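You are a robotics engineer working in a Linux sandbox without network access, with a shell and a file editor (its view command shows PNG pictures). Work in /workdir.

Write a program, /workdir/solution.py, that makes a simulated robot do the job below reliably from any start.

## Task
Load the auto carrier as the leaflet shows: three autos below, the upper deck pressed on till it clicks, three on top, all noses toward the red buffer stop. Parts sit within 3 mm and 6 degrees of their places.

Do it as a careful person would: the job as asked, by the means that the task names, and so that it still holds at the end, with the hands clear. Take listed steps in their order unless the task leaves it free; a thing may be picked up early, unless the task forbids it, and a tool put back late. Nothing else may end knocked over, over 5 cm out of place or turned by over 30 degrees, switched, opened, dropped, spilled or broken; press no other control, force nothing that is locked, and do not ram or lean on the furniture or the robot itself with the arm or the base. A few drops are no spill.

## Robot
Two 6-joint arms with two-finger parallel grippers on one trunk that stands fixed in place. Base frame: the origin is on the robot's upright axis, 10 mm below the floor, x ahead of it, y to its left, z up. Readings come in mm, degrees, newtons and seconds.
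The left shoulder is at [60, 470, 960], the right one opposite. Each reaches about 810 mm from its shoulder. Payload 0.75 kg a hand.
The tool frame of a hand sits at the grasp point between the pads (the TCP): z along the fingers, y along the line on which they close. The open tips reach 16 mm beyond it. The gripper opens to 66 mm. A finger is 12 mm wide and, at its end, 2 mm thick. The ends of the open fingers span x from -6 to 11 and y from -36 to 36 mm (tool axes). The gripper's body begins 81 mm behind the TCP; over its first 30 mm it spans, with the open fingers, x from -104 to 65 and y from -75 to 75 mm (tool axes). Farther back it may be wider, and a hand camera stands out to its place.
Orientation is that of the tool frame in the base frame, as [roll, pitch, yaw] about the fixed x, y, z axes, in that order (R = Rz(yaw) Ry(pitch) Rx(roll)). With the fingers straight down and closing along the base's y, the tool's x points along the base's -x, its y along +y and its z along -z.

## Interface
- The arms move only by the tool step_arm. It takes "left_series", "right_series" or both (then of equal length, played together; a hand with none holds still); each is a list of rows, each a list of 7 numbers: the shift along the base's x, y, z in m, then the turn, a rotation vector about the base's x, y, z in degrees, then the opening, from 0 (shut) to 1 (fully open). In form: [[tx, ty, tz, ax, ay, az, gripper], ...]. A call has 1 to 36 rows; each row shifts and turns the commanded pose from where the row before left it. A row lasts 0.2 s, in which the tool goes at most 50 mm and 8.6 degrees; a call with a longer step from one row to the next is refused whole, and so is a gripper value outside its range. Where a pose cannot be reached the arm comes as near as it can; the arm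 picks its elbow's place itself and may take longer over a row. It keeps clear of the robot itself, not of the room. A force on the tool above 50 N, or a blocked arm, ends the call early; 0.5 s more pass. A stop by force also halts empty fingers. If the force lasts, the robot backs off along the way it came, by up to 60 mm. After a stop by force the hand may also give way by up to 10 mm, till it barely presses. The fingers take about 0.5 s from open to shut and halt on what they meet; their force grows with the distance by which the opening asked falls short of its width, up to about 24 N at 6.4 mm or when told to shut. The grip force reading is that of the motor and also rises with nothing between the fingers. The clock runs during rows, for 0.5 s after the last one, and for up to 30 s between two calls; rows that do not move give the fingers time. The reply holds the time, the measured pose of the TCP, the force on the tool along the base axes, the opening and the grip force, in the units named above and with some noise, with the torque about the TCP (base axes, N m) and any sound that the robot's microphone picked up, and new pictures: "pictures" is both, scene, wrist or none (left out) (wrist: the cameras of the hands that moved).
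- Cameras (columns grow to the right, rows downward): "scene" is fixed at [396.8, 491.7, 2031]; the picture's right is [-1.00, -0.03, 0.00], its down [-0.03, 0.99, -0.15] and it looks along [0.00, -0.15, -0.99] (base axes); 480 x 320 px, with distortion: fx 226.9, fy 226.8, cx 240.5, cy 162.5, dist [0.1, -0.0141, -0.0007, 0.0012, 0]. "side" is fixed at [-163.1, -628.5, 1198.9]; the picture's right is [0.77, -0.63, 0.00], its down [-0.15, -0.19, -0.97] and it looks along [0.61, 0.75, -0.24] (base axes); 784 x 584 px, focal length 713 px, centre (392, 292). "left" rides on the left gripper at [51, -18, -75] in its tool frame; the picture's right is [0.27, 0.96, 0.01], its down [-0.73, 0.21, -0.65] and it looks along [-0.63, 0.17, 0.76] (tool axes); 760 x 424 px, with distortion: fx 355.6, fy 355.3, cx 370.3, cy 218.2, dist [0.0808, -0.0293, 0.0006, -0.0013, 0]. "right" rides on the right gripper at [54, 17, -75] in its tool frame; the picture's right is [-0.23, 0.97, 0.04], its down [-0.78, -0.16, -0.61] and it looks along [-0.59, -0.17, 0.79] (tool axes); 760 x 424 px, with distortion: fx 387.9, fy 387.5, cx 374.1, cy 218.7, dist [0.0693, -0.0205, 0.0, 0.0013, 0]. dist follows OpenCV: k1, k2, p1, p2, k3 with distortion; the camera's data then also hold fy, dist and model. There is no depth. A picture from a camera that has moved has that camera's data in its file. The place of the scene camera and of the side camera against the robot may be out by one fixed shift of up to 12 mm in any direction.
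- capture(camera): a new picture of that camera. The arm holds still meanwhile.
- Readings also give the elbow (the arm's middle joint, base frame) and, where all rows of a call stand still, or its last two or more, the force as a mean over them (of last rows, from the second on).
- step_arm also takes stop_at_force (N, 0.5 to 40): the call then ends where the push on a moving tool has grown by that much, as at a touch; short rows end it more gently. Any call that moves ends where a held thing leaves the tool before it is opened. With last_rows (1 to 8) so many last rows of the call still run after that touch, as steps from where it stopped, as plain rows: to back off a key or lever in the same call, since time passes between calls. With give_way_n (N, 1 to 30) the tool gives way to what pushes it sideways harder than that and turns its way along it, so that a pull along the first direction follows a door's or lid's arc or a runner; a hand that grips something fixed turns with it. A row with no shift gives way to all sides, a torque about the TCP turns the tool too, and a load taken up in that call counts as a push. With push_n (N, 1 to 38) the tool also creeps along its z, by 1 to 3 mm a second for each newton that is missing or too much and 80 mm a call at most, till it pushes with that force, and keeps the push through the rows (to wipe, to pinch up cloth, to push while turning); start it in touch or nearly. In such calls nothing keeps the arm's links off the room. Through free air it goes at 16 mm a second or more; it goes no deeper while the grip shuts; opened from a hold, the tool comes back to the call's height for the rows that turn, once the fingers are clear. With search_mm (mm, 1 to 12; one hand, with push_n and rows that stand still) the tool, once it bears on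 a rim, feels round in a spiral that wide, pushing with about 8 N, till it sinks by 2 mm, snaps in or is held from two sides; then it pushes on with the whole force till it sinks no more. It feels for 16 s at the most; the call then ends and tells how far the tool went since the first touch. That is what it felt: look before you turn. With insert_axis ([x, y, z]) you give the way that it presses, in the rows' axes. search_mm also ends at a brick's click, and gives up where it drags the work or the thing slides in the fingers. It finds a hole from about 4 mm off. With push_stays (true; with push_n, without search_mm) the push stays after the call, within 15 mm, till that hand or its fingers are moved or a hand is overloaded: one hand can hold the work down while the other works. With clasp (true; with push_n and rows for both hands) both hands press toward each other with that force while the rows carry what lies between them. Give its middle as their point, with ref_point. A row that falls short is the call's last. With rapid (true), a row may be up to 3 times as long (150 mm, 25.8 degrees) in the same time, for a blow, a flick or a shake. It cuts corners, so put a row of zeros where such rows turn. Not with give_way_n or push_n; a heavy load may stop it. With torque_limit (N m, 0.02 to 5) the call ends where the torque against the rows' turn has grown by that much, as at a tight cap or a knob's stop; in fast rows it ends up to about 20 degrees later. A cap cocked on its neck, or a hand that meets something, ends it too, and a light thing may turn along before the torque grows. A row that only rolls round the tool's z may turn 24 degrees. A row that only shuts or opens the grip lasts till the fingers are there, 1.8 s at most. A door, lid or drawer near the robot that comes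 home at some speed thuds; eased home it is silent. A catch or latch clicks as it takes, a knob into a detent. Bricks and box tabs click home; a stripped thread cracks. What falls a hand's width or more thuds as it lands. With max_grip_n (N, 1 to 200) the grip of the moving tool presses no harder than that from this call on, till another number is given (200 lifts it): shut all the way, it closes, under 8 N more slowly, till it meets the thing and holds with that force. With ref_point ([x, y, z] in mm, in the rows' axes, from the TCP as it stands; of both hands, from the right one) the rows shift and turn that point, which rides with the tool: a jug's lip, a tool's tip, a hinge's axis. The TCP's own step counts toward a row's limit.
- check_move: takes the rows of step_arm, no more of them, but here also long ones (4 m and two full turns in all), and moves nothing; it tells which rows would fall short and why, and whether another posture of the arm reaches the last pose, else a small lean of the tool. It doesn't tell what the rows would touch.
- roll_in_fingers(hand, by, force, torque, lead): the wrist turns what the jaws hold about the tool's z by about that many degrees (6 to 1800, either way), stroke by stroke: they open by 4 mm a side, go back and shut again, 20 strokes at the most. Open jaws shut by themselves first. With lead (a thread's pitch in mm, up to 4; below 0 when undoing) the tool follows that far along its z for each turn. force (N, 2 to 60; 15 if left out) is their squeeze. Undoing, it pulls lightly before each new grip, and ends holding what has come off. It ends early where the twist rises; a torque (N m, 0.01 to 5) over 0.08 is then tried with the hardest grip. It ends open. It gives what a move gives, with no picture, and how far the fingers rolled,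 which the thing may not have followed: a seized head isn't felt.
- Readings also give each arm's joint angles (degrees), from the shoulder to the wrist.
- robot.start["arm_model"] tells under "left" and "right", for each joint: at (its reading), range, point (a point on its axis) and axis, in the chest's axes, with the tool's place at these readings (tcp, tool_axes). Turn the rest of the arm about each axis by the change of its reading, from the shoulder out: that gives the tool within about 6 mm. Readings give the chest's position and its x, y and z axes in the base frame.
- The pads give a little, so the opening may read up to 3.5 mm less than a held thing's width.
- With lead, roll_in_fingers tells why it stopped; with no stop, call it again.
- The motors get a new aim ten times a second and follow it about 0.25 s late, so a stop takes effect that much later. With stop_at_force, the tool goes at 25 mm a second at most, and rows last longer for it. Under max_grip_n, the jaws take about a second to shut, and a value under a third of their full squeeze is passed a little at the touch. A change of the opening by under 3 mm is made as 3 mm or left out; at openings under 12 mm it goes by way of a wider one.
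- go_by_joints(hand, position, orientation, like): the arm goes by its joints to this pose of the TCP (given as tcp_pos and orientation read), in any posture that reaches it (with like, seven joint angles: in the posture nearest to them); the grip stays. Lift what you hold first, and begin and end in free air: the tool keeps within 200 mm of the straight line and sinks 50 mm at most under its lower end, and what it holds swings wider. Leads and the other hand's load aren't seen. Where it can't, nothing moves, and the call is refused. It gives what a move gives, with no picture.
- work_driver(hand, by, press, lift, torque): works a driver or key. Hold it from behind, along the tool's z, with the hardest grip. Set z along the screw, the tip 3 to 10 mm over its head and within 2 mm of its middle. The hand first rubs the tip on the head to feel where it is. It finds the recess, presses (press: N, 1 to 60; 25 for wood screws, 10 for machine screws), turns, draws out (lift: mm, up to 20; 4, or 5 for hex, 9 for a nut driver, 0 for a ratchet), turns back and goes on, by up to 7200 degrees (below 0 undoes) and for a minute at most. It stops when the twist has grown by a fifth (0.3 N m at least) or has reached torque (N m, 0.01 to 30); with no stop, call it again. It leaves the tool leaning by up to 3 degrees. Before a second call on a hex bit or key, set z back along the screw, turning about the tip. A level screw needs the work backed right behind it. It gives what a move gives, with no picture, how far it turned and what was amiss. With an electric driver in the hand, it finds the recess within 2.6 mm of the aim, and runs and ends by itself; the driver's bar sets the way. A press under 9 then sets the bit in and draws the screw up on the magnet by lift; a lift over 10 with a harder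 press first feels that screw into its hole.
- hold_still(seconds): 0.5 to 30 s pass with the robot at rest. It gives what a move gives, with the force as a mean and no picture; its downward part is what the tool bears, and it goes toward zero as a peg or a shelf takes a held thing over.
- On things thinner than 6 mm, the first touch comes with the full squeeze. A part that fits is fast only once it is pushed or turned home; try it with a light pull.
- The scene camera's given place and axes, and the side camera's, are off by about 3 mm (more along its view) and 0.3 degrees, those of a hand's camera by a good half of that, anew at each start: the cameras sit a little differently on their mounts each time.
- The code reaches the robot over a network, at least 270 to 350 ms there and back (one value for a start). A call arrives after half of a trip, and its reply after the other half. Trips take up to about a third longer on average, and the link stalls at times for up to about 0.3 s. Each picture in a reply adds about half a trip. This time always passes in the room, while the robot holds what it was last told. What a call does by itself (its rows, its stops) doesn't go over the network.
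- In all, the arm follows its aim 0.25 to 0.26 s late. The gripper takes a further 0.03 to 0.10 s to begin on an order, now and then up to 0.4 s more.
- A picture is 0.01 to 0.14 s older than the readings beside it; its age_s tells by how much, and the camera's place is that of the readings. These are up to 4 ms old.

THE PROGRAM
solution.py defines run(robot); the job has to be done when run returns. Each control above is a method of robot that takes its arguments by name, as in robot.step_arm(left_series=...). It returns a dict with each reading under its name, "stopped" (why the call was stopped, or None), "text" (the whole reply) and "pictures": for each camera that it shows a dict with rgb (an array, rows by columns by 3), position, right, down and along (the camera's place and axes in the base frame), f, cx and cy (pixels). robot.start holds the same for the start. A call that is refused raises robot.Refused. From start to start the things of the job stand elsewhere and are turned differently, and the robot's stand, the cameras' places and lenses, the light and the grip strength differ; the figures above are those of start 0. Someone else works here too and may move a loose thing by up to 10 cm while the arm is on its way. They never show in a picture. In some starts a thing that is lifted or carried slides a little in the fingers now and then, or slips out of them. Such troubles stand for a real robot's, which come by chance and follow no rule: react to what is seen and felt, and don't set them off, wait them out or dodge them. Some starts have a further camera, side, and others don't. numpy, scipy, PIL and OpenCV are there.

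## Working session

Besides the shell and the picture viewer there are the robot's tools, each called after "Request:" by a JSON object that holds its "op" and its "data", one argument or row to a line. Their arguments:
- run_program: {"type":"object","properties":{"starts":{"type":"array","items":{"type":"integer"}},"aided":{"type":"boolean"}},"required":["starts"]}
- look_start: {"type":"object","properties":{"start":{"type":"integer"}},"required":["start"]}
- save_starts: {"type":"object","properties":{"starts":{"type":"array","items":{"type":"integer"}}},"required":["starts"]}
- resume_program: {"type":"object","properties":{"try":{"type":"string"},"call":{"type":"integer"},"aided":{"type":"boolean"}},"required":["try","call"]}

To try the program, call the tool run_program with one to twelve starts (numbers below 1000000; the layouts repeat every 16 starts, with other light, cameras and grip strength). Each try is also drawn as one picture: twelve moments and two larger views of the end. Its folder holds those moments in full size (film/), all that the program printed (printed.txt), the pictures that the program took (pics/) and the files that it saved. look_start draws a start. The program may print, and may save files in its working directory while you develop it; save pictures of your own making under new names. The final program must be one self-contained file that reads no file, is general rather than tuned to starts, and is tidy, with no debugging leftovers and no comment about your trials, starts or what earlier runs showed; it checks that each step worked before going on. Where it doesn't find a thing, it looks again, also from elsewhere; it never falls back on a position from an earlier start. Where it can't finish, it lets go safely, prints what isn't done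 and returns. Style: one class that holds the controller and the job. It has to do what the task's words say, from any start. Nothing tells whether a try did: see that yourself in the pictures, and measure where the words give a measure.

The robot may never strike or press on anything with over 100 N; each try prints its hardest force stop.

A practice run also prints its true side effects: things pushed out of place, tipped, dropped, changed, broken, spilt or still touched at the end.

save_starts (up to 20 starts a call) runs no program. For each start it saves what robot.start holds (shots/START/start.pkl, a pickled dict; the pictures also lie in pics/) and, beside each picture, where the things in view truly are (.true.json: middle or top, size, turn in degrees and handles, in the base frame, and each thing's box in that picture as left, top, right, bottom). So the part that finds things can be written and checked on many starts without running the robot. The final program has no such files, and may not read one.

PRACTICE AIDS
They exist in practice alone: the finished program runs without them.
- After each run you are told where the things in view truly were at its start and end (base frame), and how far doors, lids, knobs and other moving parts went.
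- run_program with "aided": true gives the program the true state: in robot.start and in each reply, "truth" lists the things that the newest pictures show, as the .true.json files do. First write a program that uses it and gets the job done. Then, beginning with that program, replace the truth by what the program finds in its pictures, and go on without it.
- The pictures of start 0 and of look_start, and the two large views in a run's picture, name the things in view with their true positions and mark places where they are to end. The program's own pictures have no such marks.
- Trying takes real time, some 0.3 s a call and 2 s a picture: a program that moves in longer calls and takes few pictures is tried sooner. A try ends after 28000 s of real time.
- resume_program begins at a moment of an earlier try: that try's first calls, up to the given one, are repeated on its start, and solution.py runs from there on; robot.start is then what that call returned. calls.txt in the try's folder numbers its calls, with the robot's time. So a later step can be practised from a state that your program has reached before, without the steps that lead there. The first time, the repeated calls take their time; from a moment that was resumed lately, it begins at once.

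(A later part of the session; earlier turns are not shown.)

Request:
{"op": "run_program", "data": {
  "starts": [0,1,2,3,4,5,6,7,8,9,10,11],
  "aided": true
}}

```text
start 0: the program ran to its end; ended at 19 s after 11 calls; force stops 0; side effects: none; picture: runs/008_start0/film.png
truly, at the start (base frame, mm): auto carrier middle [455.0, 221.0, 833.0], turned -134.0 degrees; red model coupe middle [410.0, -77.0, 824.0], turned -50.0 degrees; teal model wagon middle [473.0, -16.0, 824.0], turned -115.0 degrees; yellow model pickup middle [403.0, -151.0, 824.0], turned 82.0 degrees; blue model van middle [441.0, -182.0, 824.0], turned 70.0 degrees; white model coupe middle [391.0, 33.0, 822.0], turned -70.0 degrees; orange model wagon middle [478.0, 52.0, 822.0], turned -50.0 degrees; upper deck middle [544.0, -156.0, 830.0], turned -71.0 degrees; board of autos middle [468.0, -82.0, 813.0], turned -81.0 degrees; sliding door of the long model boxcar middle [603.0, 300.0, 842.0], slid to 0.0 (shut 0.0, open 24.0); model auto transporter middle [681.0, -150.0, 910.0], turned -74.0 degrees; long model boxcar middle [619.0, 303.0, 838.0], turned -79.0 degrees
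truly, at the end (base frame, mm): auto carrier middle [455.0, 221.0, 833.0], turned -134.0 degrees; red model coupe middle [410.0, -77.0, 824.0], turned -50.0 degrees; teal model wagon middle [473.0, -16.0, 824.0], turned -115.0 degrees; yellow model pickup middle [403.0, -151.0, 824.0], turned 82.0 degrees; blue model van middle [441.0, -182.0, 824.0], turned 70.0 degrees; white model coupe middle [391.0, 33.0, 822.0], turned -70.0 degrees; orange model wagon middle [478.0, 52.0, 822.0], turned -50.0 degrees; upper deck middle [544.0, -156.0, 830.0], turned -71.0 degrees; board of autos middle [468.0, -82.0, 813.0], turned -81.0 degrees; model auto transporter middle [681.0, -150.0, 910.0], turned -74.0 degrees; tweezer leg middle [661.0, 26.0, 814.0], turned to -0.0 degrees (shut 0.0, open 3.0); painting stand middle [681.0, -150.0, 871.0], turned -74.0 degrees; auto carrier leaflet middle [363.0, 715.0, 941.0], turned -81.0 degrees; blue round brush middle [724.0, 134.0, 816.0], turned 16.0 degrees; green micro applicator middle [734.0, 146.0, 814.0], turned 16.0 degrees; plain end truck of the long model boxcar middle [631.0, 241.0, 819.0], turned to 0.0 degrees (shut -15.0, open 15.0)
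truly, parts that move: sliding door of the long model boxcar slides from 0 (shut) to 24 (open) mm: 0 at the start, 0 to 0 on the way, 0 at the end; plain end truck of the long model boxcar turns from -15 (shut) to 15 (open) degrees: 0 at the start, 0 to 0 on the way, 0 at the end; brake end truck of the long model boxcar turns from -15 (shut) to 15 (open) degrees: 0 at the start, 0 to 0 on the way, 0 at the end; tweezer leg turns from 0 (shut) to 3 (open) degrees: -0 at the start, -0 to -0 on the way, -0 at the end
Traceback (most recent call last):
  File "solution.py", line 778, in tapped
    try: main(t)
         ~~~~^^^
  File "solution.py", line 791, in main
    j.drive(R, hand_pose(p, az, lean)); j.snap(R)
    ~~~~~~~^^^^^^^^^^^^^^^^^^^^^^^^^^^
  File "solution.py", line 618, in drive
    raise RuntimeError(f"the {arm.hand} arm does not reach {goal[:3, 3].round()}")
RuntimeError: the right arm does not reach [ 474. -203.  995.]

calls 11 pics 5 real 15 cpu 0

start 1: the program ran to its end; ended at 17 s after 11 calls; force stops 0; side effects: none; picture: runs/008_start1/film.png
truly, at the start (base frame, mm): auto carrier middle [538.0, 337.0, 824.0], turned -103.0 degrees; red model coupe middle [411.0, -3.0, 819.0], turned -16.0 degrees; orange model wagon middle [432.0, 76.0, 819.0], turned 78.0 degrees; yellow model pickup middle [384.0, 60.0, 819.0], turned 95.0 degrees; blue model van middle [379.0, -56.0, 819.0], turned 66.0 degrees; white model coupe middle [411.0, -155.0, 819.0], turned -172.0 degrees; teal model wagon middle [453.0, -122.0, 819.0], turned -15.0 degrees; upper deck middle [500.0, 0.0, 823.0], turned 93.0 degrees; board of autos middle [439.0, -27.0, 808.0], turned -85.0 degrees; model auto transporter middle [608.0, -166.0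, 898.0], turned -104.0 degrees; sliding door of the long model boxcar middle [655.0, 284.0, 838.0], slid to 0.0 (shut 0.0, open 25.0); long model boxcar middle [671.0, 282.0, 834.0], turned -97.0 degrees; painting stand middle [608.0, -166.0, 862.0], turned -104.0 degrees; plain end truck of the long model boxcar middle [664.0, 219.0, 815.0], turned to 0.0 degrees (shut -15.0, open 15.0); brake end truck of the long model boxcar middle [679.0, 346.0, 815.0], turned to -0.0 degrees (shut -15.0, open 15.0); roofwalk model boxcar middle [706.0, 263.0, 834.0], turned -97.0 degrees
truly, at the end (base frame, mm): auto carrier middle [538.0, 337.0, 824.0], turned -103.0 degrees; red model coupe middle [411.0, -3.0, 819.0], turned -16.0 degrees; orange model wagon middle [432.0, 76.0, 819.0], turned 78.0 degrees; yellow model pickup middle [384.0, 60.0, 819.0], turned 95.0 degrees; blue model van middle [379.0, -56.0, 819.0], turned 66.0 degrees; white model coupe middle [411.0, -155.0, 819.0], turned -172.0 degrees; teal model wagon middle [453.0, -122.0, 819.0], turned -15.0 degrees; upper deck middle [500.0, 0.0, 823.0], turned 93.0 degrees; board of autos middle [439.0, -27.0, 808.0], turned -85.0 degrees; model auto transporter middle [608.0, -166.0, 898.0], turned -104.0 degrees; painting stand middle [608.0, -166.0, 862.0], turned -104.0 degrees; tweezer leg middle [694.0, -8.0, 810.0], turned to -0.0 degrees (shut 0.0, open 3.0); rod tube stopper middle [691.0, 56.0, 813.0], turned 85.0 degrees; steel tweezers middle [701.0, -8.0, 807.0], turned -176.0 degrees; blue round brush middle [719.0, 89.0, 811.0], turned -2.0 degrees; resin floor casting middle [710.0, -232.0, 808.0], turned -100.0 degrees
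truly, parts that move: sliding door of the long model boxcar slides from 0 (shut) to 25 (open) mm: 0 at the start, 0 to 0 on the way, 0 at the end; plain end truck of the long model boxcar turns from -15 (shut) to 15 (open) degrees: 0 at the start, 0 to 0 on the way, 0 at the end; brake end truck of the long model boxcar turns from -15 (shut) to 15 (open) degrees: -0 at the start, -0 to -0 on the way, -0 at the end; tweezer leg turns from 0 (shut) to 3 (open) degrees: -0 at the start, -0 to -0 on the way, -0 at the end
Traceback (most recent call last):
  File "solution.py", line 778, in tapped
    try: main(t)
         ~~~~^^^
  File "solution.py", line 791, in main
    j.drive(R, hand_pose(p, az, lean)); j.snap(R)
    ~~~~~~~^^^^^^^^^^^^^^^^^^^^^^^^^^^
  File "solution.py", line 618, in drive
    raise RuntimeError(f"the {arm.hand} arm does not reach {goal[:3, 3].round()}")
RuntimeError: the right arm does not reach [ 474. -203.  995.]

calls 11 pics 5 real 14 cpu 0

start 2: the program ran to its end; ended at 20 s after 11 calls; force stops 0; side effects: none; picture: runs/008_start2/film.png
truly, at the start (base frame, mm): auto carrier middle [468.0, 168.0, 822.0], turned -94.0 degrees; red model coupe middle [519.0, -277.0, 816.0], turned 179.0 degrees; orange model wagon middle [510.0, -186.0, 816.0], turned 113.0 degrees; yellow model pickup middle [460.0, -230.0, 816.0], turned 111.0 degrees; blue model van middle [439.0, -89.0, 816.0], turned 43.0 degrees; white model coupe middle [501.0, -71.0, 816.0], turned 129.0 degrees; teal model wagon middle [449.0, -159.0, 816.0], turned 37.0 degrees; upper deck middle [572.0, -147.0, 821.0], turned 100.0 degrees; sliding door of the long model boxcar middle [639.0, 190.0, 834.0], slid to -0.0 (shut 0.0, open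 24.0); long model boxcar middle [654.0, 193.0, 830.0], turned -79.0 degrees; board of autos middle [511.0, -157.0, 805.0], turned -80.0 degrees; plain end truck of the long model boxcar middle [667.0, 131.0, 811.0], turned to 0.0 degrees (shut -15.0, open 15.0); brake end truck of the long model boxcar middle [642.0, 255.0, 811.0], turned to -0.0 degrees (shut -15.0, open 15.0); roofwalk model boxcar middle [693.0, 185.0, 831.0], turned -79.0 degrees; heavily chipped model boxcar middle [730.0, 193.0, 829.0], turned -79.0 degrees
truly, at the end (base frame, mm): auto carrier middle [468.0, 168.0, 822.0], turned -94.0 degrees; red model coupe middle [519.0, -277.0, 816.0], turned 179.0 degrees; orange model wagon middle [510.0, -186.0, 816.0], turned 113.0 degrees; yellow model pickup middle [460.0, -230.0, 816.0], turned 111.0 degrees; blue model van middle [439.0, -89.0, 816.0], turned 43.0 degrees; white model coupe middle [501.0, -71.0, 816.0], turned 129.0 degrees; teal model wagon middle [449.0, -159.0, 816.0], turned 37.0 degrees; upper deck middle [572.0, -147.0, 821.0], turned 100.0 degrees; board of autos middle [511.0, -157.0, 805.0], turned -80.0 degrees; auto carrier leaflet middle [377.0, 598.0, 931.0], turned -80.0 degrees; tweezer leg middle [728.0, -82.0, 806.0], turned to -0.0 degrees (shut 0.0, open 3.0); sliding door of the long model boxcar middle [639.0, 190.0, 834.0], slid to -0.0 (shut 0.0, open 24.0); steel tweezers middle [735.0, -80.0, 803.0], turned -163.0 degrees; long model boxcar middle [654.0, 193.0, 830.0], turned -79.0 degrees; blue round brush middle [759.0, 24.0, 808.0], turned 16.0 degrees; green micro applicator middle [769.0, 35.0, 806.0], turned 16.0 degrees
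truly, parts that move: sliding door of the long model boxcar slides from 0 (shut) to 24 (open) mm: -0 at the start, -0 to -0 on the way, -0 at the end; plain end truck of the long model boxcar turns from -15 (shut) to 15 (open) degrees: 0 at the start, 0 to 0 on the way, 0 at the end; brake end truck of the long model boxcar turns from -15 (shut) to 15 (open) degrees: -0 at the start, -0 to -0 on the way, -0 at the end; tweezer leg turns from 0 (shut) to 3 (open) degrees: -0 at the start, -0 to -0 on the way, -0 at the end
Traceback (most recent call last):
  File "solution.py", line 778, in tapped
    try: main(t)
         ~~~~^^^
  File "solution.py", line 791, in main
    j.drive(R, hand_pose(p, az, lean)); j.snap(R)
    ~~~~~~~^^^^^^^^^^^^^^^^^^^^^^^^^^^
  File "solution.py", line 618, in drive
    raise RuntimeError(f"the {arm.hand} arm does not reach {goal[:3, 3].round()}")
RuntimeError: the right arm does not reach [ 474. -203.  995.]

calls 11 pics 5 real 16 cpu 0

start 3: the program ran to its end; ended at 18 s after 11 calls; force stops 0; side effects: none; picture: runs/008_start3/film.png
truly, at the start (base frame, mm): auto carrier middle [518.0, 285.0, 813.0], turned -75.0 degrees; red model coupe middle [480.0, 1.0, 807.0], turned -75.0 degrees; teal model wagon middle [489.0, -139.0, 807.0], turned -83.0 degrees; yellow model pickup middle [566.0, -90.0, 807.0], turned 6.0 degrees; blue model van middle [484.0, -66.0, 807.0], turned -32.0 degrees; white model coupe middle [544.0, -194.0, 807.0], turned -177.0 degrees; orange model wagon middle [529.0, -30.0, 807.0], turned 98.0 degrees; upper deck middle [625.0, -61.0, 812.0], turned 99.0 degrees; sliding door of the long model boxcar middle [656.0, 280.0, 826.0], slid to -0.0 (shut 0.0, open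 25.0); long model boxcar middle [672.0, 284.0, 823.0], turned -75.0 degrees; plain end truck of the long model boxcar middle [689.0, 221.0, 803.0], turned to 0.0 degrees (shut -15.0, open 15.0); brake end truck of the long model boxcar middle [655.0, 348.0, 803.0], turned to 0.0 degrees (shut -15.0, open 15.0); roofwalk model boxcar middle [711.0, 279.0, 822.0], turned -76.0 degrees; board of autos middle [558.0, -93.0, 796.0], turned -86.0 degrees; heavily chipped model boxcar middle [748.0, 289.0, 822.0], turned -76.0 degrees; paint-stained mixing cup middle [724.0, 388.0, 813.0], turned -76.0 degrees
truly, at the end (base frame, mm): auto carrier middle [518.0, 285.0, 813.0], turned -75.0 degrees; red model coupe middle [480.0, 1.0, 807.0], turned -75.0 degrees; teal model wagon middle [489.0, -139.0, 807.0], turned -83.0 degrees; yellow model pickup middle [566.0, -90.0, 807.0], turned 6.0 degrees; blue model van middle [484.0, -66.0, 807.0], turned -32.0 degrees; white model coupe middle [544.0, -194.0, 807.0], turned -177.0 degrees; orange model wagon middle [529.0, -30.0, 807.0], turned 98.0 degrees; upper deck middle [625.0, -61.0, 812.0], turned 99.0 degrees; board of autos middle [558.0, -93.0, 796.0], turned -86.0 degrees; auto carrier leaflet middle [383.0, 675.0, 924.0], turned -76.0 degrees; model auto transporter middle [778.0, -193.0, 894.0], turned -106.0 degrees; tweezer leg middle [783.0, -13.0, 798.0], turned to -0.0 degrees (shut 0.0, open 3.0); painting stand middle [778.0, -193.0, 855.0], turned -106.0 degrees; steel tweezers middle [791.0, -14.0, 794.0], turned 171.0 degrees; plain end truck of the long model boxcar middle [689.0, 221.0, 803.0], turned to 0.0 degrees (shut -15.0, open 15.0); blue round brush middle [787.0, 122.0, 799.0], turned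 19.0 degrees
truly, parts that move: sliding door of the long model boxcar slides from 0 (shut) to 25 (open) mm: -0 at the start, -0 to -0 on the way, -0 at the end; plain end truck of the long model boxcar turns from -15 (shut) to 15 (open) degrees: 0 at the start, 0 to 0 on the way, 0 at the end; brake end truck of the long model boxcar turns from -15 (shut) to 15 (open) degrees: 0 at the start, 0 to 0 on the way, 0 at the end; tweezer leg turns from 0 (shut) to 3 (open) degrees: -0 at the start, -0 to -0 on the way, -0 at the end
Traceback (most recent call last):
  File "solution.py", line 778, in tapped
    try: main(t)
         ~~~~^^^
  File "solution.py", line 791, in main
    j.drive(R, hand_pose(p, az, lean)); j.snap(R)
    ~~~~~~~^^^^^^^^^^^^^^^^^^^^^^^^^^^
  File "solution.py", line 618, in drive
    raise RuntimeError(f"the {arm.hand} arm does not reach {goal[:3, 3].round()}")
RuntimeError: the right arm does not reach [ 474. -203.  995.]

calls 11 pics 5 real 15 cpu 0

start 4: the program ran to its end; ended at 19 s after 11 calls; force stops 0; side effects: none; picture: runs/008_start4/film.png
truly, at the start (base frame, mm): auto carrier middle [413.0, 278.0, 811.0], turned 162.0 degrees; red model coupe middle [386.0, -163.0, 806.0], turned -83.0 degrees; orange model wagon middle [400.0, 33.0, 806.0], turned -80.0 degrees; yellow model pickup middle [341.0, 44.0, 806.0], turned -132.0 degrees; blue model van middle [304.0, -140.0, 806.0], turned 121.0 degrees; white model coupe middle [323.0, -41.0, 806.0], turned -127.0 degrees; teal model wagon middle [386.0, -56.0, 806.0], turned -49.0 degrees; upper deck middle [453.0, -78.0, 810.0], turned 78.0 degrees; board of autos middle [390.0, -80.0, 795.0], turned -101.0 degrees; tweezer leg middle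 [564.0, -67.0, 797.0], turned to -0.0 degrees (shut 0.0, open 3.0); steel tweezers middle [571.0, -65.0, 794.0], turned -159.0 degrees; model auto transporter middle [585.0, -264.0, 885.0], turned -85.0 degrees; painting stand middle [585.0, -264.0, 849.0], turned -85.0 degrees; rod tube stopper middle [643.0, 111.0, 801.0], turned -79.0 degrees; blue round brush middle [671.0, 145.0, 798.0], turned 1.0 degrees; resin floor casting middle [695.0, -201.0, 794.0], turned -82.0 degrees
truly, at the end (base frame, mm): auto carrier middle [413.0, 278.0, 811.0], turned 162.0 degrees; red model coupe middle [386.0, -163.0, 806.0], turned -83.0 degrees; orange model wagon middle [400.0, 33.0, 806.0], turned -80.0 degrees; yellow model pickup middle [341.0, 44.0, 806.0], turned -132.0 degrees; blue model van middle [304.0, -140.0, 806.0], turned 121.0 degrees; white model coupe middle [323.0, -41.0, 806.0], turned -127.0 degrees; teal model wagon middle [386.0, -56.0, 806.0], turned -49.0 degrees; upper deck middle [453.0, -78.0, 810.0], turned 78.0 degrees; board of autos middle [390.0, -80.0, 795.0], turned -101.0 degrees; tweezer leg middle [564.0, -67.0, 797.0], turned to -0.0 degrees (shut 0.0, open 3.0); steel tweezers middle [571.0, -65.0, 794.0], turned -159.0 degrees; model auto transporter middle [585.0, -264.0, 885.0], turned -85.0 degrees; auto carrier leaflet middle [418.0, 652.0, 915.0], turned -89.0 degrees; painting stand middle [585.0, -264.0, 849.0], turned -85.0 degrees; rod tube stopper middle [643.0, 111.0, 801.0], turned -79.0 degrees; resin floor casting middle [695.0, -201.0, 794.0], turned -82.0 degrees
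truly, parts that move: tweezer leg turns from 0 (shut) to 3 (open) degrees: -0 at the start, -0 to -0 on the way, -0 at the end; sliding door of the long model boxcar slides from 0 (shut) to 26 (open) mm: 0 at the start, 0 to 0 on the way, 0 at the end
Traceback (most recent call last):
  File "solution.py", line 778, in tapped
    try: main(t)
         ~~~~^^^
  File "solution.py", line 791, in main
    j.drive(R, hand_pose(p, az, lean)); j.snap(R)
    ~~~~~~~^^^^^^^^^^^^^^^^^^^^^^^^^^^
  File "solution.py", line 618, in drive
    raise RuntimeError(f"the {arm.hand} arm does not reach {goal[:3, 3].round()}")
RuntimeError: the right arm does not reach [ 474. -203.  995.]

calls 11 pics 5 real 16 cpu 0

start 5: the program ran to its end; ended at 18 s after 11 calls; force stops 0; side effects: none; picture: runs/008_start5/film.png
truly, at the start (base frame, mm): auto carrier middle [474.0, 223.0, 825.0], turned 145.0 degrees; red model coupe middle [483.0, -235.0, 819.0], turned 53.0 degrees; teal model wagon middle [512.0, -25.0, 819.0], turned -22.0 degrees; yellow model pickup middle [442.0, -6.0, 819.0], turned 152.0 degrees; blue model van middle [515.0, -109.0, 819.0], turned 38.0 degrees; white model coupe middle [541.0, -164.0, 819.0], turned 4.0 degrees; orange model wagon middle [470.0, -165.0, 819.0], turned -138.0 degrees; upper deck middle [587.0, -83.0, 824.0], turned 99.0 degrees; board of autos middle [529.0, -93.0, 807.0], turned -81.0 degrees; sliding door of the long model boxcar middle [640.0, 281.0, 837.0], slid to 0.0 (shut 0.0, open 25.0); long model boxcar middle [656.0, 284.0, 833.0], turned -78.0 degrees; brake end truck of the long model boxcar middle [642.0, 347.0, 814.0], turned to 0.0 degrees (shut -15.0, open 15.0); plain end truck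 of the long model boxcar middle [669.0, 221.0, 814.0], turned to 0.0 degrees (shut -15.0, open 15.0); roofwalk model boxcar middle [695.0, 277.0, 833.0], turned -78.0 degrees; heavily chipped model boxcar middle [732.0, 285.0, 833.0], turned -78.0 degrees
truly, at the end (base frame, mm): auto carrier middle [474.0, 223.0, 825.0], turned 145.0 degrees; red model coupe middle [483.0, -235.0, 819.0], turned 53.0 degrees; teal model wagon middle [512.0, -25.0, 819.0], turned -22.0 degrees; yellow model pickup middle [442.0, -6.0, 819.0], turned 152.0 degrees; blue model van middle [515.0, -109.0, 819.0], turned 38.0 degrees; white model coupe middle [541.0, -164.0, 819.0], turned 4.0 degrees; orange model wagon middle [470.0, -165.0, 819.0], turned -138.0 degrees; upper deck middle [587.0, -83.0, 824.0], turned 99.0 degrees; board of autos middle [529.0, -93.0, 807.0], turned -81.0 degrees; auto carrier leaflet middle [361.0, 683.0, 929.0], turned -75.0 degrees; tweezer leg middle [723.0, 0.0, 809.0], turned to -0.0 degrees (shut 0.0, open 3.0); model auto transporter middle [780.0, -174.0, 903.0], turned -64.0 degrees; steel tweezers middle [731.0, -2.0, 806.0], turned 168.0 degrees; rod tube stopper middle [744.0, 76.0, 813.0], turned -36.0 degrees; painting stand middle [780.0, -174.0, 864.0], turned -64.0 degrees; blue round brush middle [763.0, 116.0, 810.0], turned 17.0 degrees
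truly, parts that move: sliding door of the long model boxcar slides from 0 (shut) to 25 (open) mm: 0 at the start, 0 to 0 on the way, 0 at the end; brake end truck of the long model boxcar turns from -15 (shut) to 15 (open) degrees: 0 at the start, 0 to 0 on the way, 0 at the end; plain end truck of the long model boxcar turns from -15 (shut) to 15 (open) degrees: 0 at the start, 0 to 0 on the way, 0 at the end; tweezer leg turns from 0 (shut) to 3 (open) degrees: -0 at the start, -0 to -0 on the way, -0 at the end
Traceback (most recent call last):
  File "solution.py", line 778, in tapped
    try: main(t)
         ~~~~^^^
  File "solution.py", line 791, in main
    j.drive(R, hand_pose(p, az, lean)); j.snap(R)
    ~~~~~~~^^^^^^^^^^^^^^^^^^^^^^^^^^^
  File "solution.py", line 618, in drive
    raise RuntimeError(f"the {arm.hand} arm does not reach {goal[:3, 3].round()}")
RuntimeError: the right arm does not reach [ 474. -203.  995.]

calls 11 pics 5 real 15 cpu 0

start 6: the program ran to its end; ended at 18 s after 11 calls; force stops 0; side effects: none; picture: runs/008_start6/film.png
truly, at the start (base frame, mm): auto carrier middle [417.0, 370.0, 819.0], turned -152.0 degrees; red model coupe middle [495.0, -68.0, 813.0], turned 77.0 degrees; teal model wagon middle [415.0, -118.0, 811.0], turned -14.0 degrees; yellow model pickup middle [498.0, -133.0, 813.0], turned -163.0 degrees; blue model van middle [448.0, 44.0, 813.0], turned -150.0 degrees; white model coupe middle [512.0, 41.0, 813.0], turned 72.0 degrees; orange model wagon middle [437.0, -56.0, 813.0], turned -177.0 degrees; upper deck middle [567.0, -37.0, 817.0], turned 93.0 degrees; board of autos middle [504.0, -60.0, 802.0], turned -93.0 degrees; sliding door of the long model boxcar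 middle [591.0, 372.0, 832.0], slid to -0.0 (shut 0.0, open 25.0); long model boxcar middle [606.0, 375.0, 829.0], turned -77.0 degrees; model auto transporter middle [695.0, -176.0, 893.0], turned -106.0 degrees; plain end truck of the long model boxcar middle [621.0, 311.0, 809.0], turned to 0.0 degrees (shut -15.0, open 15.0); outer plain end wheelset of the long model boxcar middle [623.0, 302.0, 808.0], turned to 0.0 degrees (shut 0.0, open 360.0); tweezer leg middle [690.0, 47.0, 804.0], turned to -0.0 degrees (shut 0.0, open 3.0); roofwalk model boxcar middle [646.0, 369.0, 828.0], turned -78.0 degrees
truly, at the end (base frame, mm): auto carrier middle [417.0, 370.0, 819.0], turned -152.0 degrees; red model coupe middle [495.0, -68.0, 813.0], turned 77.0 degrees; teal model wagon middle [415.0, -118.0, 811.0], turned -14.0 degrees; yellow model pickup middle [498.0, -133.0, 813.0], turned -163.0 degrees; blue model van middle [448.0, 44.0, 813.0], turned -150.0 degrees; white model coupe middle [512.0, 41.0, 813.0], turned 72.0 degrees; orange model wagon middle [437.0, -56.0, 813.0], turned -177.0 degrees; upper deck middle [567.0, -37.0, 817.0], turned 93.0 degrees; board of autos middle [504.0, -60.0, 802.0], turned -93.0 degrees; model auto transporter middle [695.0, -176.0, 893.0], turned -106.0 degrees; auto carrier leaflet middle [316.0, 687.0, 925.0], turned -72.0 degrees; painting stand middle [695.0, -176.0, 856.0], turned -106.0 degrees; tweezer leg middle [690.0, 47.0, 804.0], turned to -0.0 degrees (shut 0.0, open 3.0); steel tweezers middle [695.0, 51.0, 800.0], turned -142.0 degrees; rod tube stopper middle [696.0, 167.0, 808.0], turned 104.0 degrees; resin floor casting middle [816.0, -132.0, 801.0], turned -68.0 degrees
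truly, parts that move: sliding door of the long model boxcar slides from 0 (shut) to 25 (open) mm: -0 at the start, -0 to -0 on the way, -0 at the end; plain end truck of the long model boxcar turns from -15 (shut) to 15 (open) degrees: 0 at the start, 0 to 0 on the way, 0 at the end; outer plain end wheelset of the long model boxcar turns from 0 (shut) to 360 (open) degrees: 0 at the start, 0 to 0 on the way, 0 at the end; tweezer leg turns from 0 (shut) to 3 (open) degrees: -0 at the start, -0 to -0 on the way, -0 at the end; brake end truck of the long model boxcar turns from -15 (shut) to 15 (open) degrees: -0 at the start, -0 to -0 on the way, -0 at the end
Traceback (most recent call last):
  File "solution.py", line 778, in tapped
    try: main(t)
         ~~~~^^^
  File "solution.py", line 791, in main
    j.drive(R, hand_pose(p, az, lean)); j.snap(R)
    ~~~~~~~^^^^^^^^^^^^^^^^^^^^^^^^^^^
  File "solution.py", line 618, in drive
    raise RuntimeError(f"the {arm.hand} arm does not reach {goal[:3, 3].round()}")
RuntimeError: the right arm does not reach [ 474. -203.  995.]

calls 11 pics 5 real 15 cpu 0

start 7: the program ran to its end; ended at 17 s after 11 calls; force stops 0; side effects: none; picture: runs/008_start7/film.png
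truly, at the start (base frame, mm): auto carrier middle [447.0, 225.0, 815.0], turned 107.0 degrees; red model coupe middle [465.0, -250.0, 809.0], turned -124.0 degrees; orange model wagon middle [405.0, -58.0, 809.0], turned -69.0 degrees; yellow model pickup middle [464.0, -49.0, 809.0], turned 91.0 degrees; blue model van middle [473.0, -153.0, 809.0], turned -89.0 degrees; white model coupe middle [400.0, -228.0, 809.0], turned 130.0 degrees; teal model wagon middle [420.0, -135.0, 809.0], turned -82.0 degrees; upper deck middle [543.0, -175.0, 814.0], turned 104.0 degrees; board of autos middle [474.0, -145.0, 798.0], turned -87.0 degrees; sliding door of the long model boxcar middle [608.0, 191.0, 827.0], slid to 0.0 (shut 0.0, open 25.0); long model boxcar middle [624.0, 193.0, 823.0], turned -82.0 degrees; plain end truck of the long model boxcar middle [633.0, 130.0, 804.0], turned to 0.0 degrees (shut -15.0, open 15.0); brake end truck of the long model boxcar middle [615.0, 256.0, 804.0], turned to -0.0 degrees (shut -15.0, open 15.0); roofwalk model boxcar middle [663.0, 183.0, 824.0], turned -82.0 degrees; model auto transporter middle [686.0, -279.0, 896.0], turned -123.0 degrees; tweezer leg middle [671.0, -123.0, 800.0], turned to -0.0 degrees (shut 0.0, open 3.0)
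truly, at the end (base frame, mm): auto carrier middle [447.0, 225.0, 815.0], turned 107.0 degrees; red model coupe middle [465.0, -250.0, 809.0], turned -124.0 degrees; orange model wagon middle [405.0, -58.0, 809.0], turned -69.0 degrees; yellow model pickup middle [464.0, -49.0, 809.0], turned 91.0 degrees; blue model van middle [473.0, -153.0, 809.0], turned -89.0 degrees; white model coupe middle [400.0, -228.0, 809.0], turned 130.0 degrees; teal model wagon middle [420.0, -135.0, 809.0], turned -82.0 degrees; upper deck middle [543.0, -175.0, 814.0], turned 104.0 degrees; board of autos middle [474.0, -145.0, 798.0], turned -87.0 degrees; auto carrier leaflet middle [382.0, 613.0, 917.0], turned -76.0 degrees; tweezer leg middle [671.0, -123.0, 800.0], turned to -0.0 degrees (shut 0.0, open 3.0); rod tube stopper middle [699.0, -20.0, 803.0], turned -33.0 degrees; steel tweezers middle [678.0, -119.0, 796.0], turned -151.0 degrees; blue round brush middle [719.0, 18.0, 800.0], turned 12.0 degrees; model auto transporter middle [686.0, -279.0, 896.0], turned -123.0 degrees; sliding door of the long model boxcar middle [608.0, 191.0, 827.0], slid to 0.0 (shut 0.0, open 25.0)
truly, parts that move: sliding door of the long model boxcar slides from 0 (shut) to 25 (open) mm: 0 at the start, 0 to 0 on the way, 0 at the end; plain end truck of the long model boxcar turns from -15 (shut) to 15 (open) degrees: 0 at the start, 0 to 0 on the way, 0 at the end; brake end truck of the long model boxcar turns from -15 (shut) to 15 (open) degrees: -0 at the start, -0 to -0 on the way, -0 at the end; tweezer leg turns from 0 (shut) to 3 (open) degrees: -0 at the start, -0 to -0 on the way, -0 at the end
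Traceback (most recent call last):
  File "solution.py", line 778, in tapped
    try: main(t)
         ~~~~^^^
  File "solution.py", line 791, in main
    j.drive(R, hand_pose(p, az, lean)); j.snap(R)
    ~~~~~~~^^^^^^^^^^^^^^^^^^^^^^^^^^^
  File "solution.py", line 618, in drive
    raise RuntimeError(f"the {arm.hand} arm does not reach {goal[:3, 3].round()}")
RuntimeError: the right arm does not reach [ 474. -203.  995.]

calls 11 pics 5 real 15 cpu 0

start 8: the program ran to its end; ended at 17 s after 11 calls; force stops 0; side effects: none; picture: runs/008_start8/film.png
truly, at the start (base frame, mm): auto carrier middle [393.0, 156.0, 827.0], turned 97.0 degrees; red model coupe middle [424.0, -280.0, 820.0], turned 97.0 degrees; orange model wagon middle [447.0, -172.0, 820.0], turned 125.0 degrees; yellow model pickup middle [468.0, -263.0, 820.0], turned 99.0 degrees; blue model van middle [356.0, -119.0, 820.0], turned 114.0 degrees; white model coupe middle [358.0, -202.0, 820.0], turned 121.0 degrees; teal model wagon middle [482.0, -77.0, 820.0], turned 161.0 degrees; upper deck middle [517.0, -227.0, 826.0], turned -81.0 degrees; board of autos middle [440.0, -189.0, 809.0], turned -76.0 degrees; model auto transporter middle [641.0, -309.0, 902.0], turned -90.0 degrees; sliding door of the long model boxcar middle [577.0, 170.0, 839.0], slid to 0.0 (shut 0.0, open 25.0); long model boxcar middle [593.0, 172.0, 835.0], turned -85.0 degrees; painting stand middle [641.0, -309.0, 864.0], turned -90.0 degrees; plain end truck of the long model boxcar middle [599.0, 106.0, 815.0], turned to 0.0 degrees (shut -15.0, open 15.0); brake end truck of the long model boxcar middle [587.0, 237.0, 815.0], turned to -0.0 degrees (shut -15.0, open 15.0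); roofwalk model boxcar middle [631.0, 160.0, 836.0], turned -85.0 degrees
truly, at the end (base frame, mm): auto carrier middle [393.0, 156.0, 827.0], turned 97.0 degrees; red model coupe middle [424.0, -280.0, 820.0], turned 97.0 degrees; orange model wagon middle [447.0, -172.0, 820.0], turned 125.0 degrees; yellow model pickup middle [468.0, -263.0, 820.0], turned 99.0 degrees; blue model van middle [356.0, -119.0, 820.0], turned 114.0 degrees; white model coupe middle [358.0, -202.0, 820.0], turned 121.0 degrees; teal model wagon middle [482.0, -77.0, 820.0], turned 161.0 degrees; upper deck middle [517.0, -227.0, 826.0], turned -81.0 degrees; board of autos middle [440.0, -189.0, 809.0], turned -76.0 degrees; auto carrier leaflet middle [353.0, 607.0, 936.0], turned -83.0 degrees; rod tube stopper middle [656.0, -45.0, 814.0], turned -3.0 degrees; tweezer leg middle [645.0, -114.0, 811.0], turned to -0.0 degrees (shut 0.0, open 3.0); blue round brush middle [680.0, -7.0, 811.0], turned 10.0 degrees; steel tweezers middle [653.0, -115.0, 807.0], turned 172.0 degrees; green micro applicator middle [691.0, 3.0, 810.0], turned 10.0 degrees; sliding door of the long model boxcar middle [577.0, 170.0, 839.0], slid to 0.0 (shut 0.0, open 25.0)
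truly, parts that move: sliding door of the long model boxcar slides from 0 (shut) to 25 (open) mm: 0 at the start, 0 to 0 on the way, 0 at the end; plain end truck of the long model boxcar turns from -15 (shut) to 15 (open) degrees: 0 at the start, 0 to 0 on the way, 0 at the end; brake end truck of the long model boxcar turns from -15 (shut) to 15 (open) degrees: -0 at the start, -0 to -0 on the way, -0 at the end; tweezer leg turns from 0 (shut) to 3 (open) degrees: -0 at the start, -0 to -0 on the way, -0 at the end
Traceback (most recent call last):
  File "solution.py", line 778, in tapped
    try: main(t)
         ~~~~^^^
  File "solution.py", line 791, in main
    j.drive(R, hand_pose(p, az, lean)); j.snap(R)
    ~~~~~~~^^^^^^^^^^^^^^^^^^^^^^^^^^^
  File "solution.py", line 618, in drive
    raise RuntimeError(f"the {arm.hand} arm does not reach {goal[:3, 3].round()}")
RuntimeError: the right arm does not reach [ 474. -203.  995.]

calls 11 pics 5 real 15 cpu 0

start 9: the program ran to its end; ended at 18 s after 11 calls; force stops 0; side effects: none; picture: runs/008_start9/film.png
truly, at the start (base frame, mm): auto carrier middle [468.0, 260.0, 811.0], turned 106.0 degrees; red model coupe middle [521.0, -203.0, 806.0], turned -40.0 degrees; teal model wagon middle [441.0, -65.0, 805.0], turned 11.0 degrees; yellow model pickup middle [516.0, -137.0, 806.0], turned -29.0 degrees; blue model van middle [458.0, -190.0, 804.0], turned 8.0 degrees; white model coupe middle [430.0, 12.0, 806.0], turned 107.0 degrees; orange model wagon middle [484.0, -1.0, 806.0], turned -61.0 degrees; upper deck middle [571.0, -90.0, 810.0], turned 105.0 degrees; board of autos middle [517.0, -99.0, 795.0], turned -80.0 degrees; sliding door of the long model boxcar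 middle [620.0, 303.0, 824.0], slid to 0.0 (shut 0.0, open 25.0); long model boxcar middle [635.0, 306.0, 821.0], turned -79.0 degrees; plain end truck of the long model boxcar middle [648.0, 243.0, 801.0], turned to 0.0 degrees (shut -15.0, open 15.0); brake end truck of the long model boxcar middle [623.0, 369.0, 801.0], turned to 0.0 degrees (shut -15.0, open 15.0); roofwalk model boxcar middle [674.0, 298.0, 820.0], turned -79.0 degrees; model auto transporter middle [722.0, -175.0, 893.0], turned -87.0 degrees; tweezer leg middle [677.0, -8.0, 796.0], turned to -0.0 degrees (shut 0.0, open 3.0)
truly, at the end (base frame, mm): auto carrier middle [468.0, 260.0, 811.0], turned 106.0 degrees; red model coupe middle [521.0, -203.0, 806.0], turned -40.0 degrees; teal model wagon middle [441.0, -65.0, 805.0], turned 11.0 degrees; yellow model pickup middle [516.0, -137.0, 806.0], turned -29.0 degrees; blue model van middle [458.0, -190.0, 804.0], turned 8.0 degrees; white model coupe middle [430.0, 12.0, 806.0], turned 107.0 degrees; orange model wagon middle [484.0, -1.0, 806.0], turned -61.0 degrees; upper deck middle [571.0, -90.0, 810.0], turned 105.0 degrees; board of autos middle [517.0, -99.0, 795.0], turned -80.0 degrees; auto carrier leaflet middle [383.0, 660.0, 924.0], turned -80.0 degrees; tweezer leg middle [677.0, -8.0, 796.0], turned to -0.0 degrees (shut 0.0, open 3.0); model auto transporter middle [722.0, -175.0, 893.0], turned -87.0 degrees; steel tweezers middle [682.0, -4.0, 793.0], turned -139.0 degrees; painting stand middle [722.0, -175.0, 854.0], turned -87.0 degrees; rod tube stopper middle [720.0, 97.0, 800.0], turned 8.0 degrees; blue round brush middle [740.0, 137.0, 798.0], turned 15.0 degrees
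truly, parts that move: sliding door of the long model boxcar slides from 0 (shut) to 25 (open) mm: 0 at the start, 0 to 0 on the way, 0 at the end; plain end truck of the long model boxcar turns from -15 (shut) to 15 (open) degrees: 0 at the start, 0 to 0 on the way, 0 at the end; brake end truck of the long model boxcar turns from -15 (shut) to 15 (open) degrees: 0 at the start, 0 to 0 on the way, 0 at the end; tweezer leg turns from 0 (shut) to 3 (open) degrees: -0 at the start, -0 to -0 on the way, -0 at the end
Traceback (most recent call last):
  File "solution.py", line 778, in tapped
    try: main(t)
         ~~~~^^^
  File "solution.py", line 791, in main
    j.drive(R, hand_pose(p, az, lean)); j.snap(R)
    ~~~~~~~^^^^^^^^^^^^^^^^^^^^^^^^^^^
  File "solution.py", line 618, in drive
    raise RuntimeError(f"the {arm.hand} arm does not reach {goal[:3, 3].round()}")
RuntimeError: the right arm does not reach [ 474. -203.  995.]

calls 11 pics 5 real 16 cpu 0

start 10: the program ran to its end; ended at 18 s after 11 calls; force stops 0; side effects: none; picture: runs/008_start10/film.png
truly, at the start (base frame, mm): auto carrier middle [501.0, 160.0, 822.0], turned 38.0 degrees; red model coupe middle [470.0, -294.0, 815.0], turned -31.0 degrees; orange model wagon middle [466.0, -203.0, 815.0], turned 110.0 degrees; yellow model pickup middle [534.0, -268.0, 815.0], turned -89.0 degrees; blue model van middle [476.0, -75.0, 815.0], turned 133.0 degrees; white model coupe middle [525.0, -145.0, 815.0], turned -73.0 degrees; teal model wagon middle [438.0, -116.0, 815.0], turned -61.0 degrees; upper deck middle [578.0, -192.0, 820.0], turned 93.0 degrees; board of autos middle [524.0, -175.0, 804.0], turned -82.0 degrees; sliding door of the long model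 boxcar middle [659.0, 172.0, 834.0], slid to -0.0 (shut 0.0, open 25.0); long model boxcar middle [676.0, 174.0, 831.0], turned -84.0 degrees; brake end truck of the long model boxcar middle [668.0, 240.0, 810.0], turned to -0.0 degrees (shut -15.0, open 15.0); plain end truck of the long model boxcar middle [683.0, 109.0, 810.0], turned to 0.0 degrees (shut -15.0, open 15.0); roofwalk model boxcar middle [714.0, 163.0, 829.0], turned -84.0 degrees; tweezer leg middle [692.0, -110.0, 805.0], turned to -0.0 degrees (shut 0.0, open 3.0); auto carrier leaflet middle [413.0, 558.0, 928.0], turned -81.0 degrees
truly, at the end (base frame, mm): auto carrier middle [501.0, 160.0, 822.0], turned 38.0 degrees; red model coupe middle [470.0, -294.0, 815.0], turned -31.0 degrees; orange model wagon middle [466.0, -203.0, 815.0], turned 110.0 degrees; yellow model pickup middle [534.0, -268.0, 815.0], turned -89.0 degrees; blue model van middle [476.0, -75.0, 815.0], turned 133.0 degrees; white model coupe middle [525.0, -145.0, 815.0], turned -73.0 degrees; teal model wagon middle [438.0, -116.0, 815.0], turned -61.0 degrees; upper deck middle [578.0, -192.0, 820.0], turned 93.0 degrees; board of autos middle [524.0, -175.0, 804.0], turned -82.0 degrees; auto carrier leaflet middle [413.0, 558.0, 928.0], turned -81.0 degrees; tweezer leg middle [692.0, -110.0, 805.0], turned to -0.0 degrees (shut 0.0, open 3.0); steel tweezers middle [699.0, -108.0, 802.0], turned -169.0 degrees; plain end truck of the long model boxcar middle [683.0, 109.0, 810.0], turned to 0.0 degrees (shut -15.0, open 15.0); inner plain end wheelset of the long model boxcar middle [682.0, 118.0, 809.0], turned to 0.0 degrees (shut 0.0, open 360.0); sliding door of the long model boxcar middle [659.0, 172.0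, 834.0], slid to -0.0 (shut 0.0, open 25.0); long model boxcar middle [676.0, 174.0, 831.0], turned -84.0 degrees
truly, parts that move: sliding door of the long model boxcar slides from 0 (shut) to 25 (open) mm: -0 at the start, -0 to -0 on the way, -0 at the end; brake end truck of the long model boxcar turns from -15 (shut) to 15 (open) degrees: -0 at the start, -0 to -0 on the way, -0 at the end; plain end truck of the long model boxcar turns from -15 (shut) to 15 (open) degrees: 0 at the start, 0 to 0 on the way, 0 at the end; tweezer leg turns from 0 (shut) to 3 (open) degrees: -0 at the start, -0 to -0 on the way, -0 at the end; inner plain end wheelset of the long model boxcar turns from 0 (shut) to 360 (open) degrees: 0 at the start, 0 to 0 on the way, 0 at the end
Traceback (most recent call last):
  File "solution.py", line 778, in tapped
    try: main(t)
         ~~~~^^^
  File "solution.py", line 791, in main
    j.drive(R, hand_pose(p, az, lean)); j.snap(R)
    ~~~~~~~^^^^^^^^^^^^^^^^^^^^^^^^^^^
  File "solution.py", line 618, in drive
    raise RuntimeError(f"the {arm.hand} arm does not reach {goal[:3, 3].round()}")
RuntimeError: the right arm does not reach [ 474. -203.  995.]

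calls 11 pics 5 real 15 cpu 0

start 11: the program ran to its end; ended at 18 s after 11 calls; force stops 0; side effects: none; picture: runs/008_start11/film.png
truly, at the start (base frame, mm): auto carrier middle [450.0, 283.0, 817.0], turned -105.0 degrees; red model coupe middle [346.0, -94.0, 810.0], turned -142.0 degrees; teal model wagon middle [360.0, 48.0, 810.0], turned 18.0 degrees; yellow model pickup middle [428.0, -184.0, 810.0], turned -137.0 degrees; blue model van middle [356.0, -162.0, 810.0], turned 82.0 degrees; white model coupe middle [414.0, -116.0, 810.0], turned -111.0 degrees; orange model wagon middle [362.0, -34.0, 810.0], turned 170.0 degrees; upper deck middle [501.0, -34.0, 815.0], turned 78.0 degrees; board of autos middle [420.0, -65.0, 798.0], turned -93.0 degrees; model auto transporter middle [619.0, -203.0, 891.0], turned -94.0 degrees; painting stand middle [619.0, -203.0, 854.0], turned -94.0 degrees; tweezer leg middle [624.0, -34.0, 800.0], turned to -0.0 degrees (shut 0.0, open 3.0); sliding door of the long model boxcar middle [614.0, 261.0, 827.0], slid to -0.0 (shut 0.0, open 24.0)
truly, at the end (base frame, mm): auto carrier middle [450.0, 283.0, 817.0], turned -105.0 degrees; red model coupe middle [346.0, -94.0, 810.0], turned -142.0 degrees; teal model wagon middle [360.0, 48.0, 810.0], turned 18.0 degrees; yellow model pickup middle [428.0, -184.0, 810.0], turned -137.0 degrees; blue model van middle [356.0, -162.0, 810.0], turned 82.0 degrees; white model coupe middle [414.0, -116.0, 810.0], turned -111.0 degrees; orange model wagon middle [362.0, -34.0, 810.0], turned 170.0 degrees; upper deck middle [501.0, -34.0, 815.0], turned 78.0 degrees; board of autos middle [420.0, -65.0, 798.0], turned -93.0 degrees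; model auto transporter middle [619.0, -203.0, 891.0], turned -94.0 degrees; tweezer leg middle [624.0, -34.0, 800.0], turned to -0.0 degrees (shut 0.0, open 3.0); painting stand middle [619.0, -203.0, 854.0], turned -94.0 degrees; steel tweezers middle [631.0, -33.0, 797.0], turned -173.0 degrees; rod tube stopper middle [659.0, 36.0, 804.0], turned 5.0 degrees; blue round brush middle [688.0, 69.0, 801.0], turned 1.0 degrees; auto carrier leaflet middle [469.0, 673.0, 923.0], turned -99.0 degrees
truly, parts that move: tweezer leg turns from 0 (shut) to 3 (open) degrees: -0 at the start, -0 to -0 on the way, -0 at the end; sliding door of the long model boxcar slides from 0 (shut) to 24 (open) mm: -0 at the start, -0 to -0 on the way, -0 at the end; plain end truck of the long model boxcar turns from -15 (shut) to 15 (open) degrees: 0 at the start, 0 to 0 on the way, 0 at the end
Traceback (most recent call last):
  File "solution.py", line 778, in tapped
    try: main(t)
         ~~~~^^^
  File "solution.py", line 791, in main
    j.drive(R, hand_pose(p, az, lean)); j.snap(R)
    ~~~~~~~^^^^^^^^^^^^^^^^^^^^^^^^^^^
  File "solution.py", line 618, in drive
    raise RuntimeError(f"the {arm.hand} arm does not reach {goal[:3, 3].round()}")
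RuntimeError: the right arm does not reach [ 474. -203.  995.]

calls 11 pics 5 real 15 cpu 0
```

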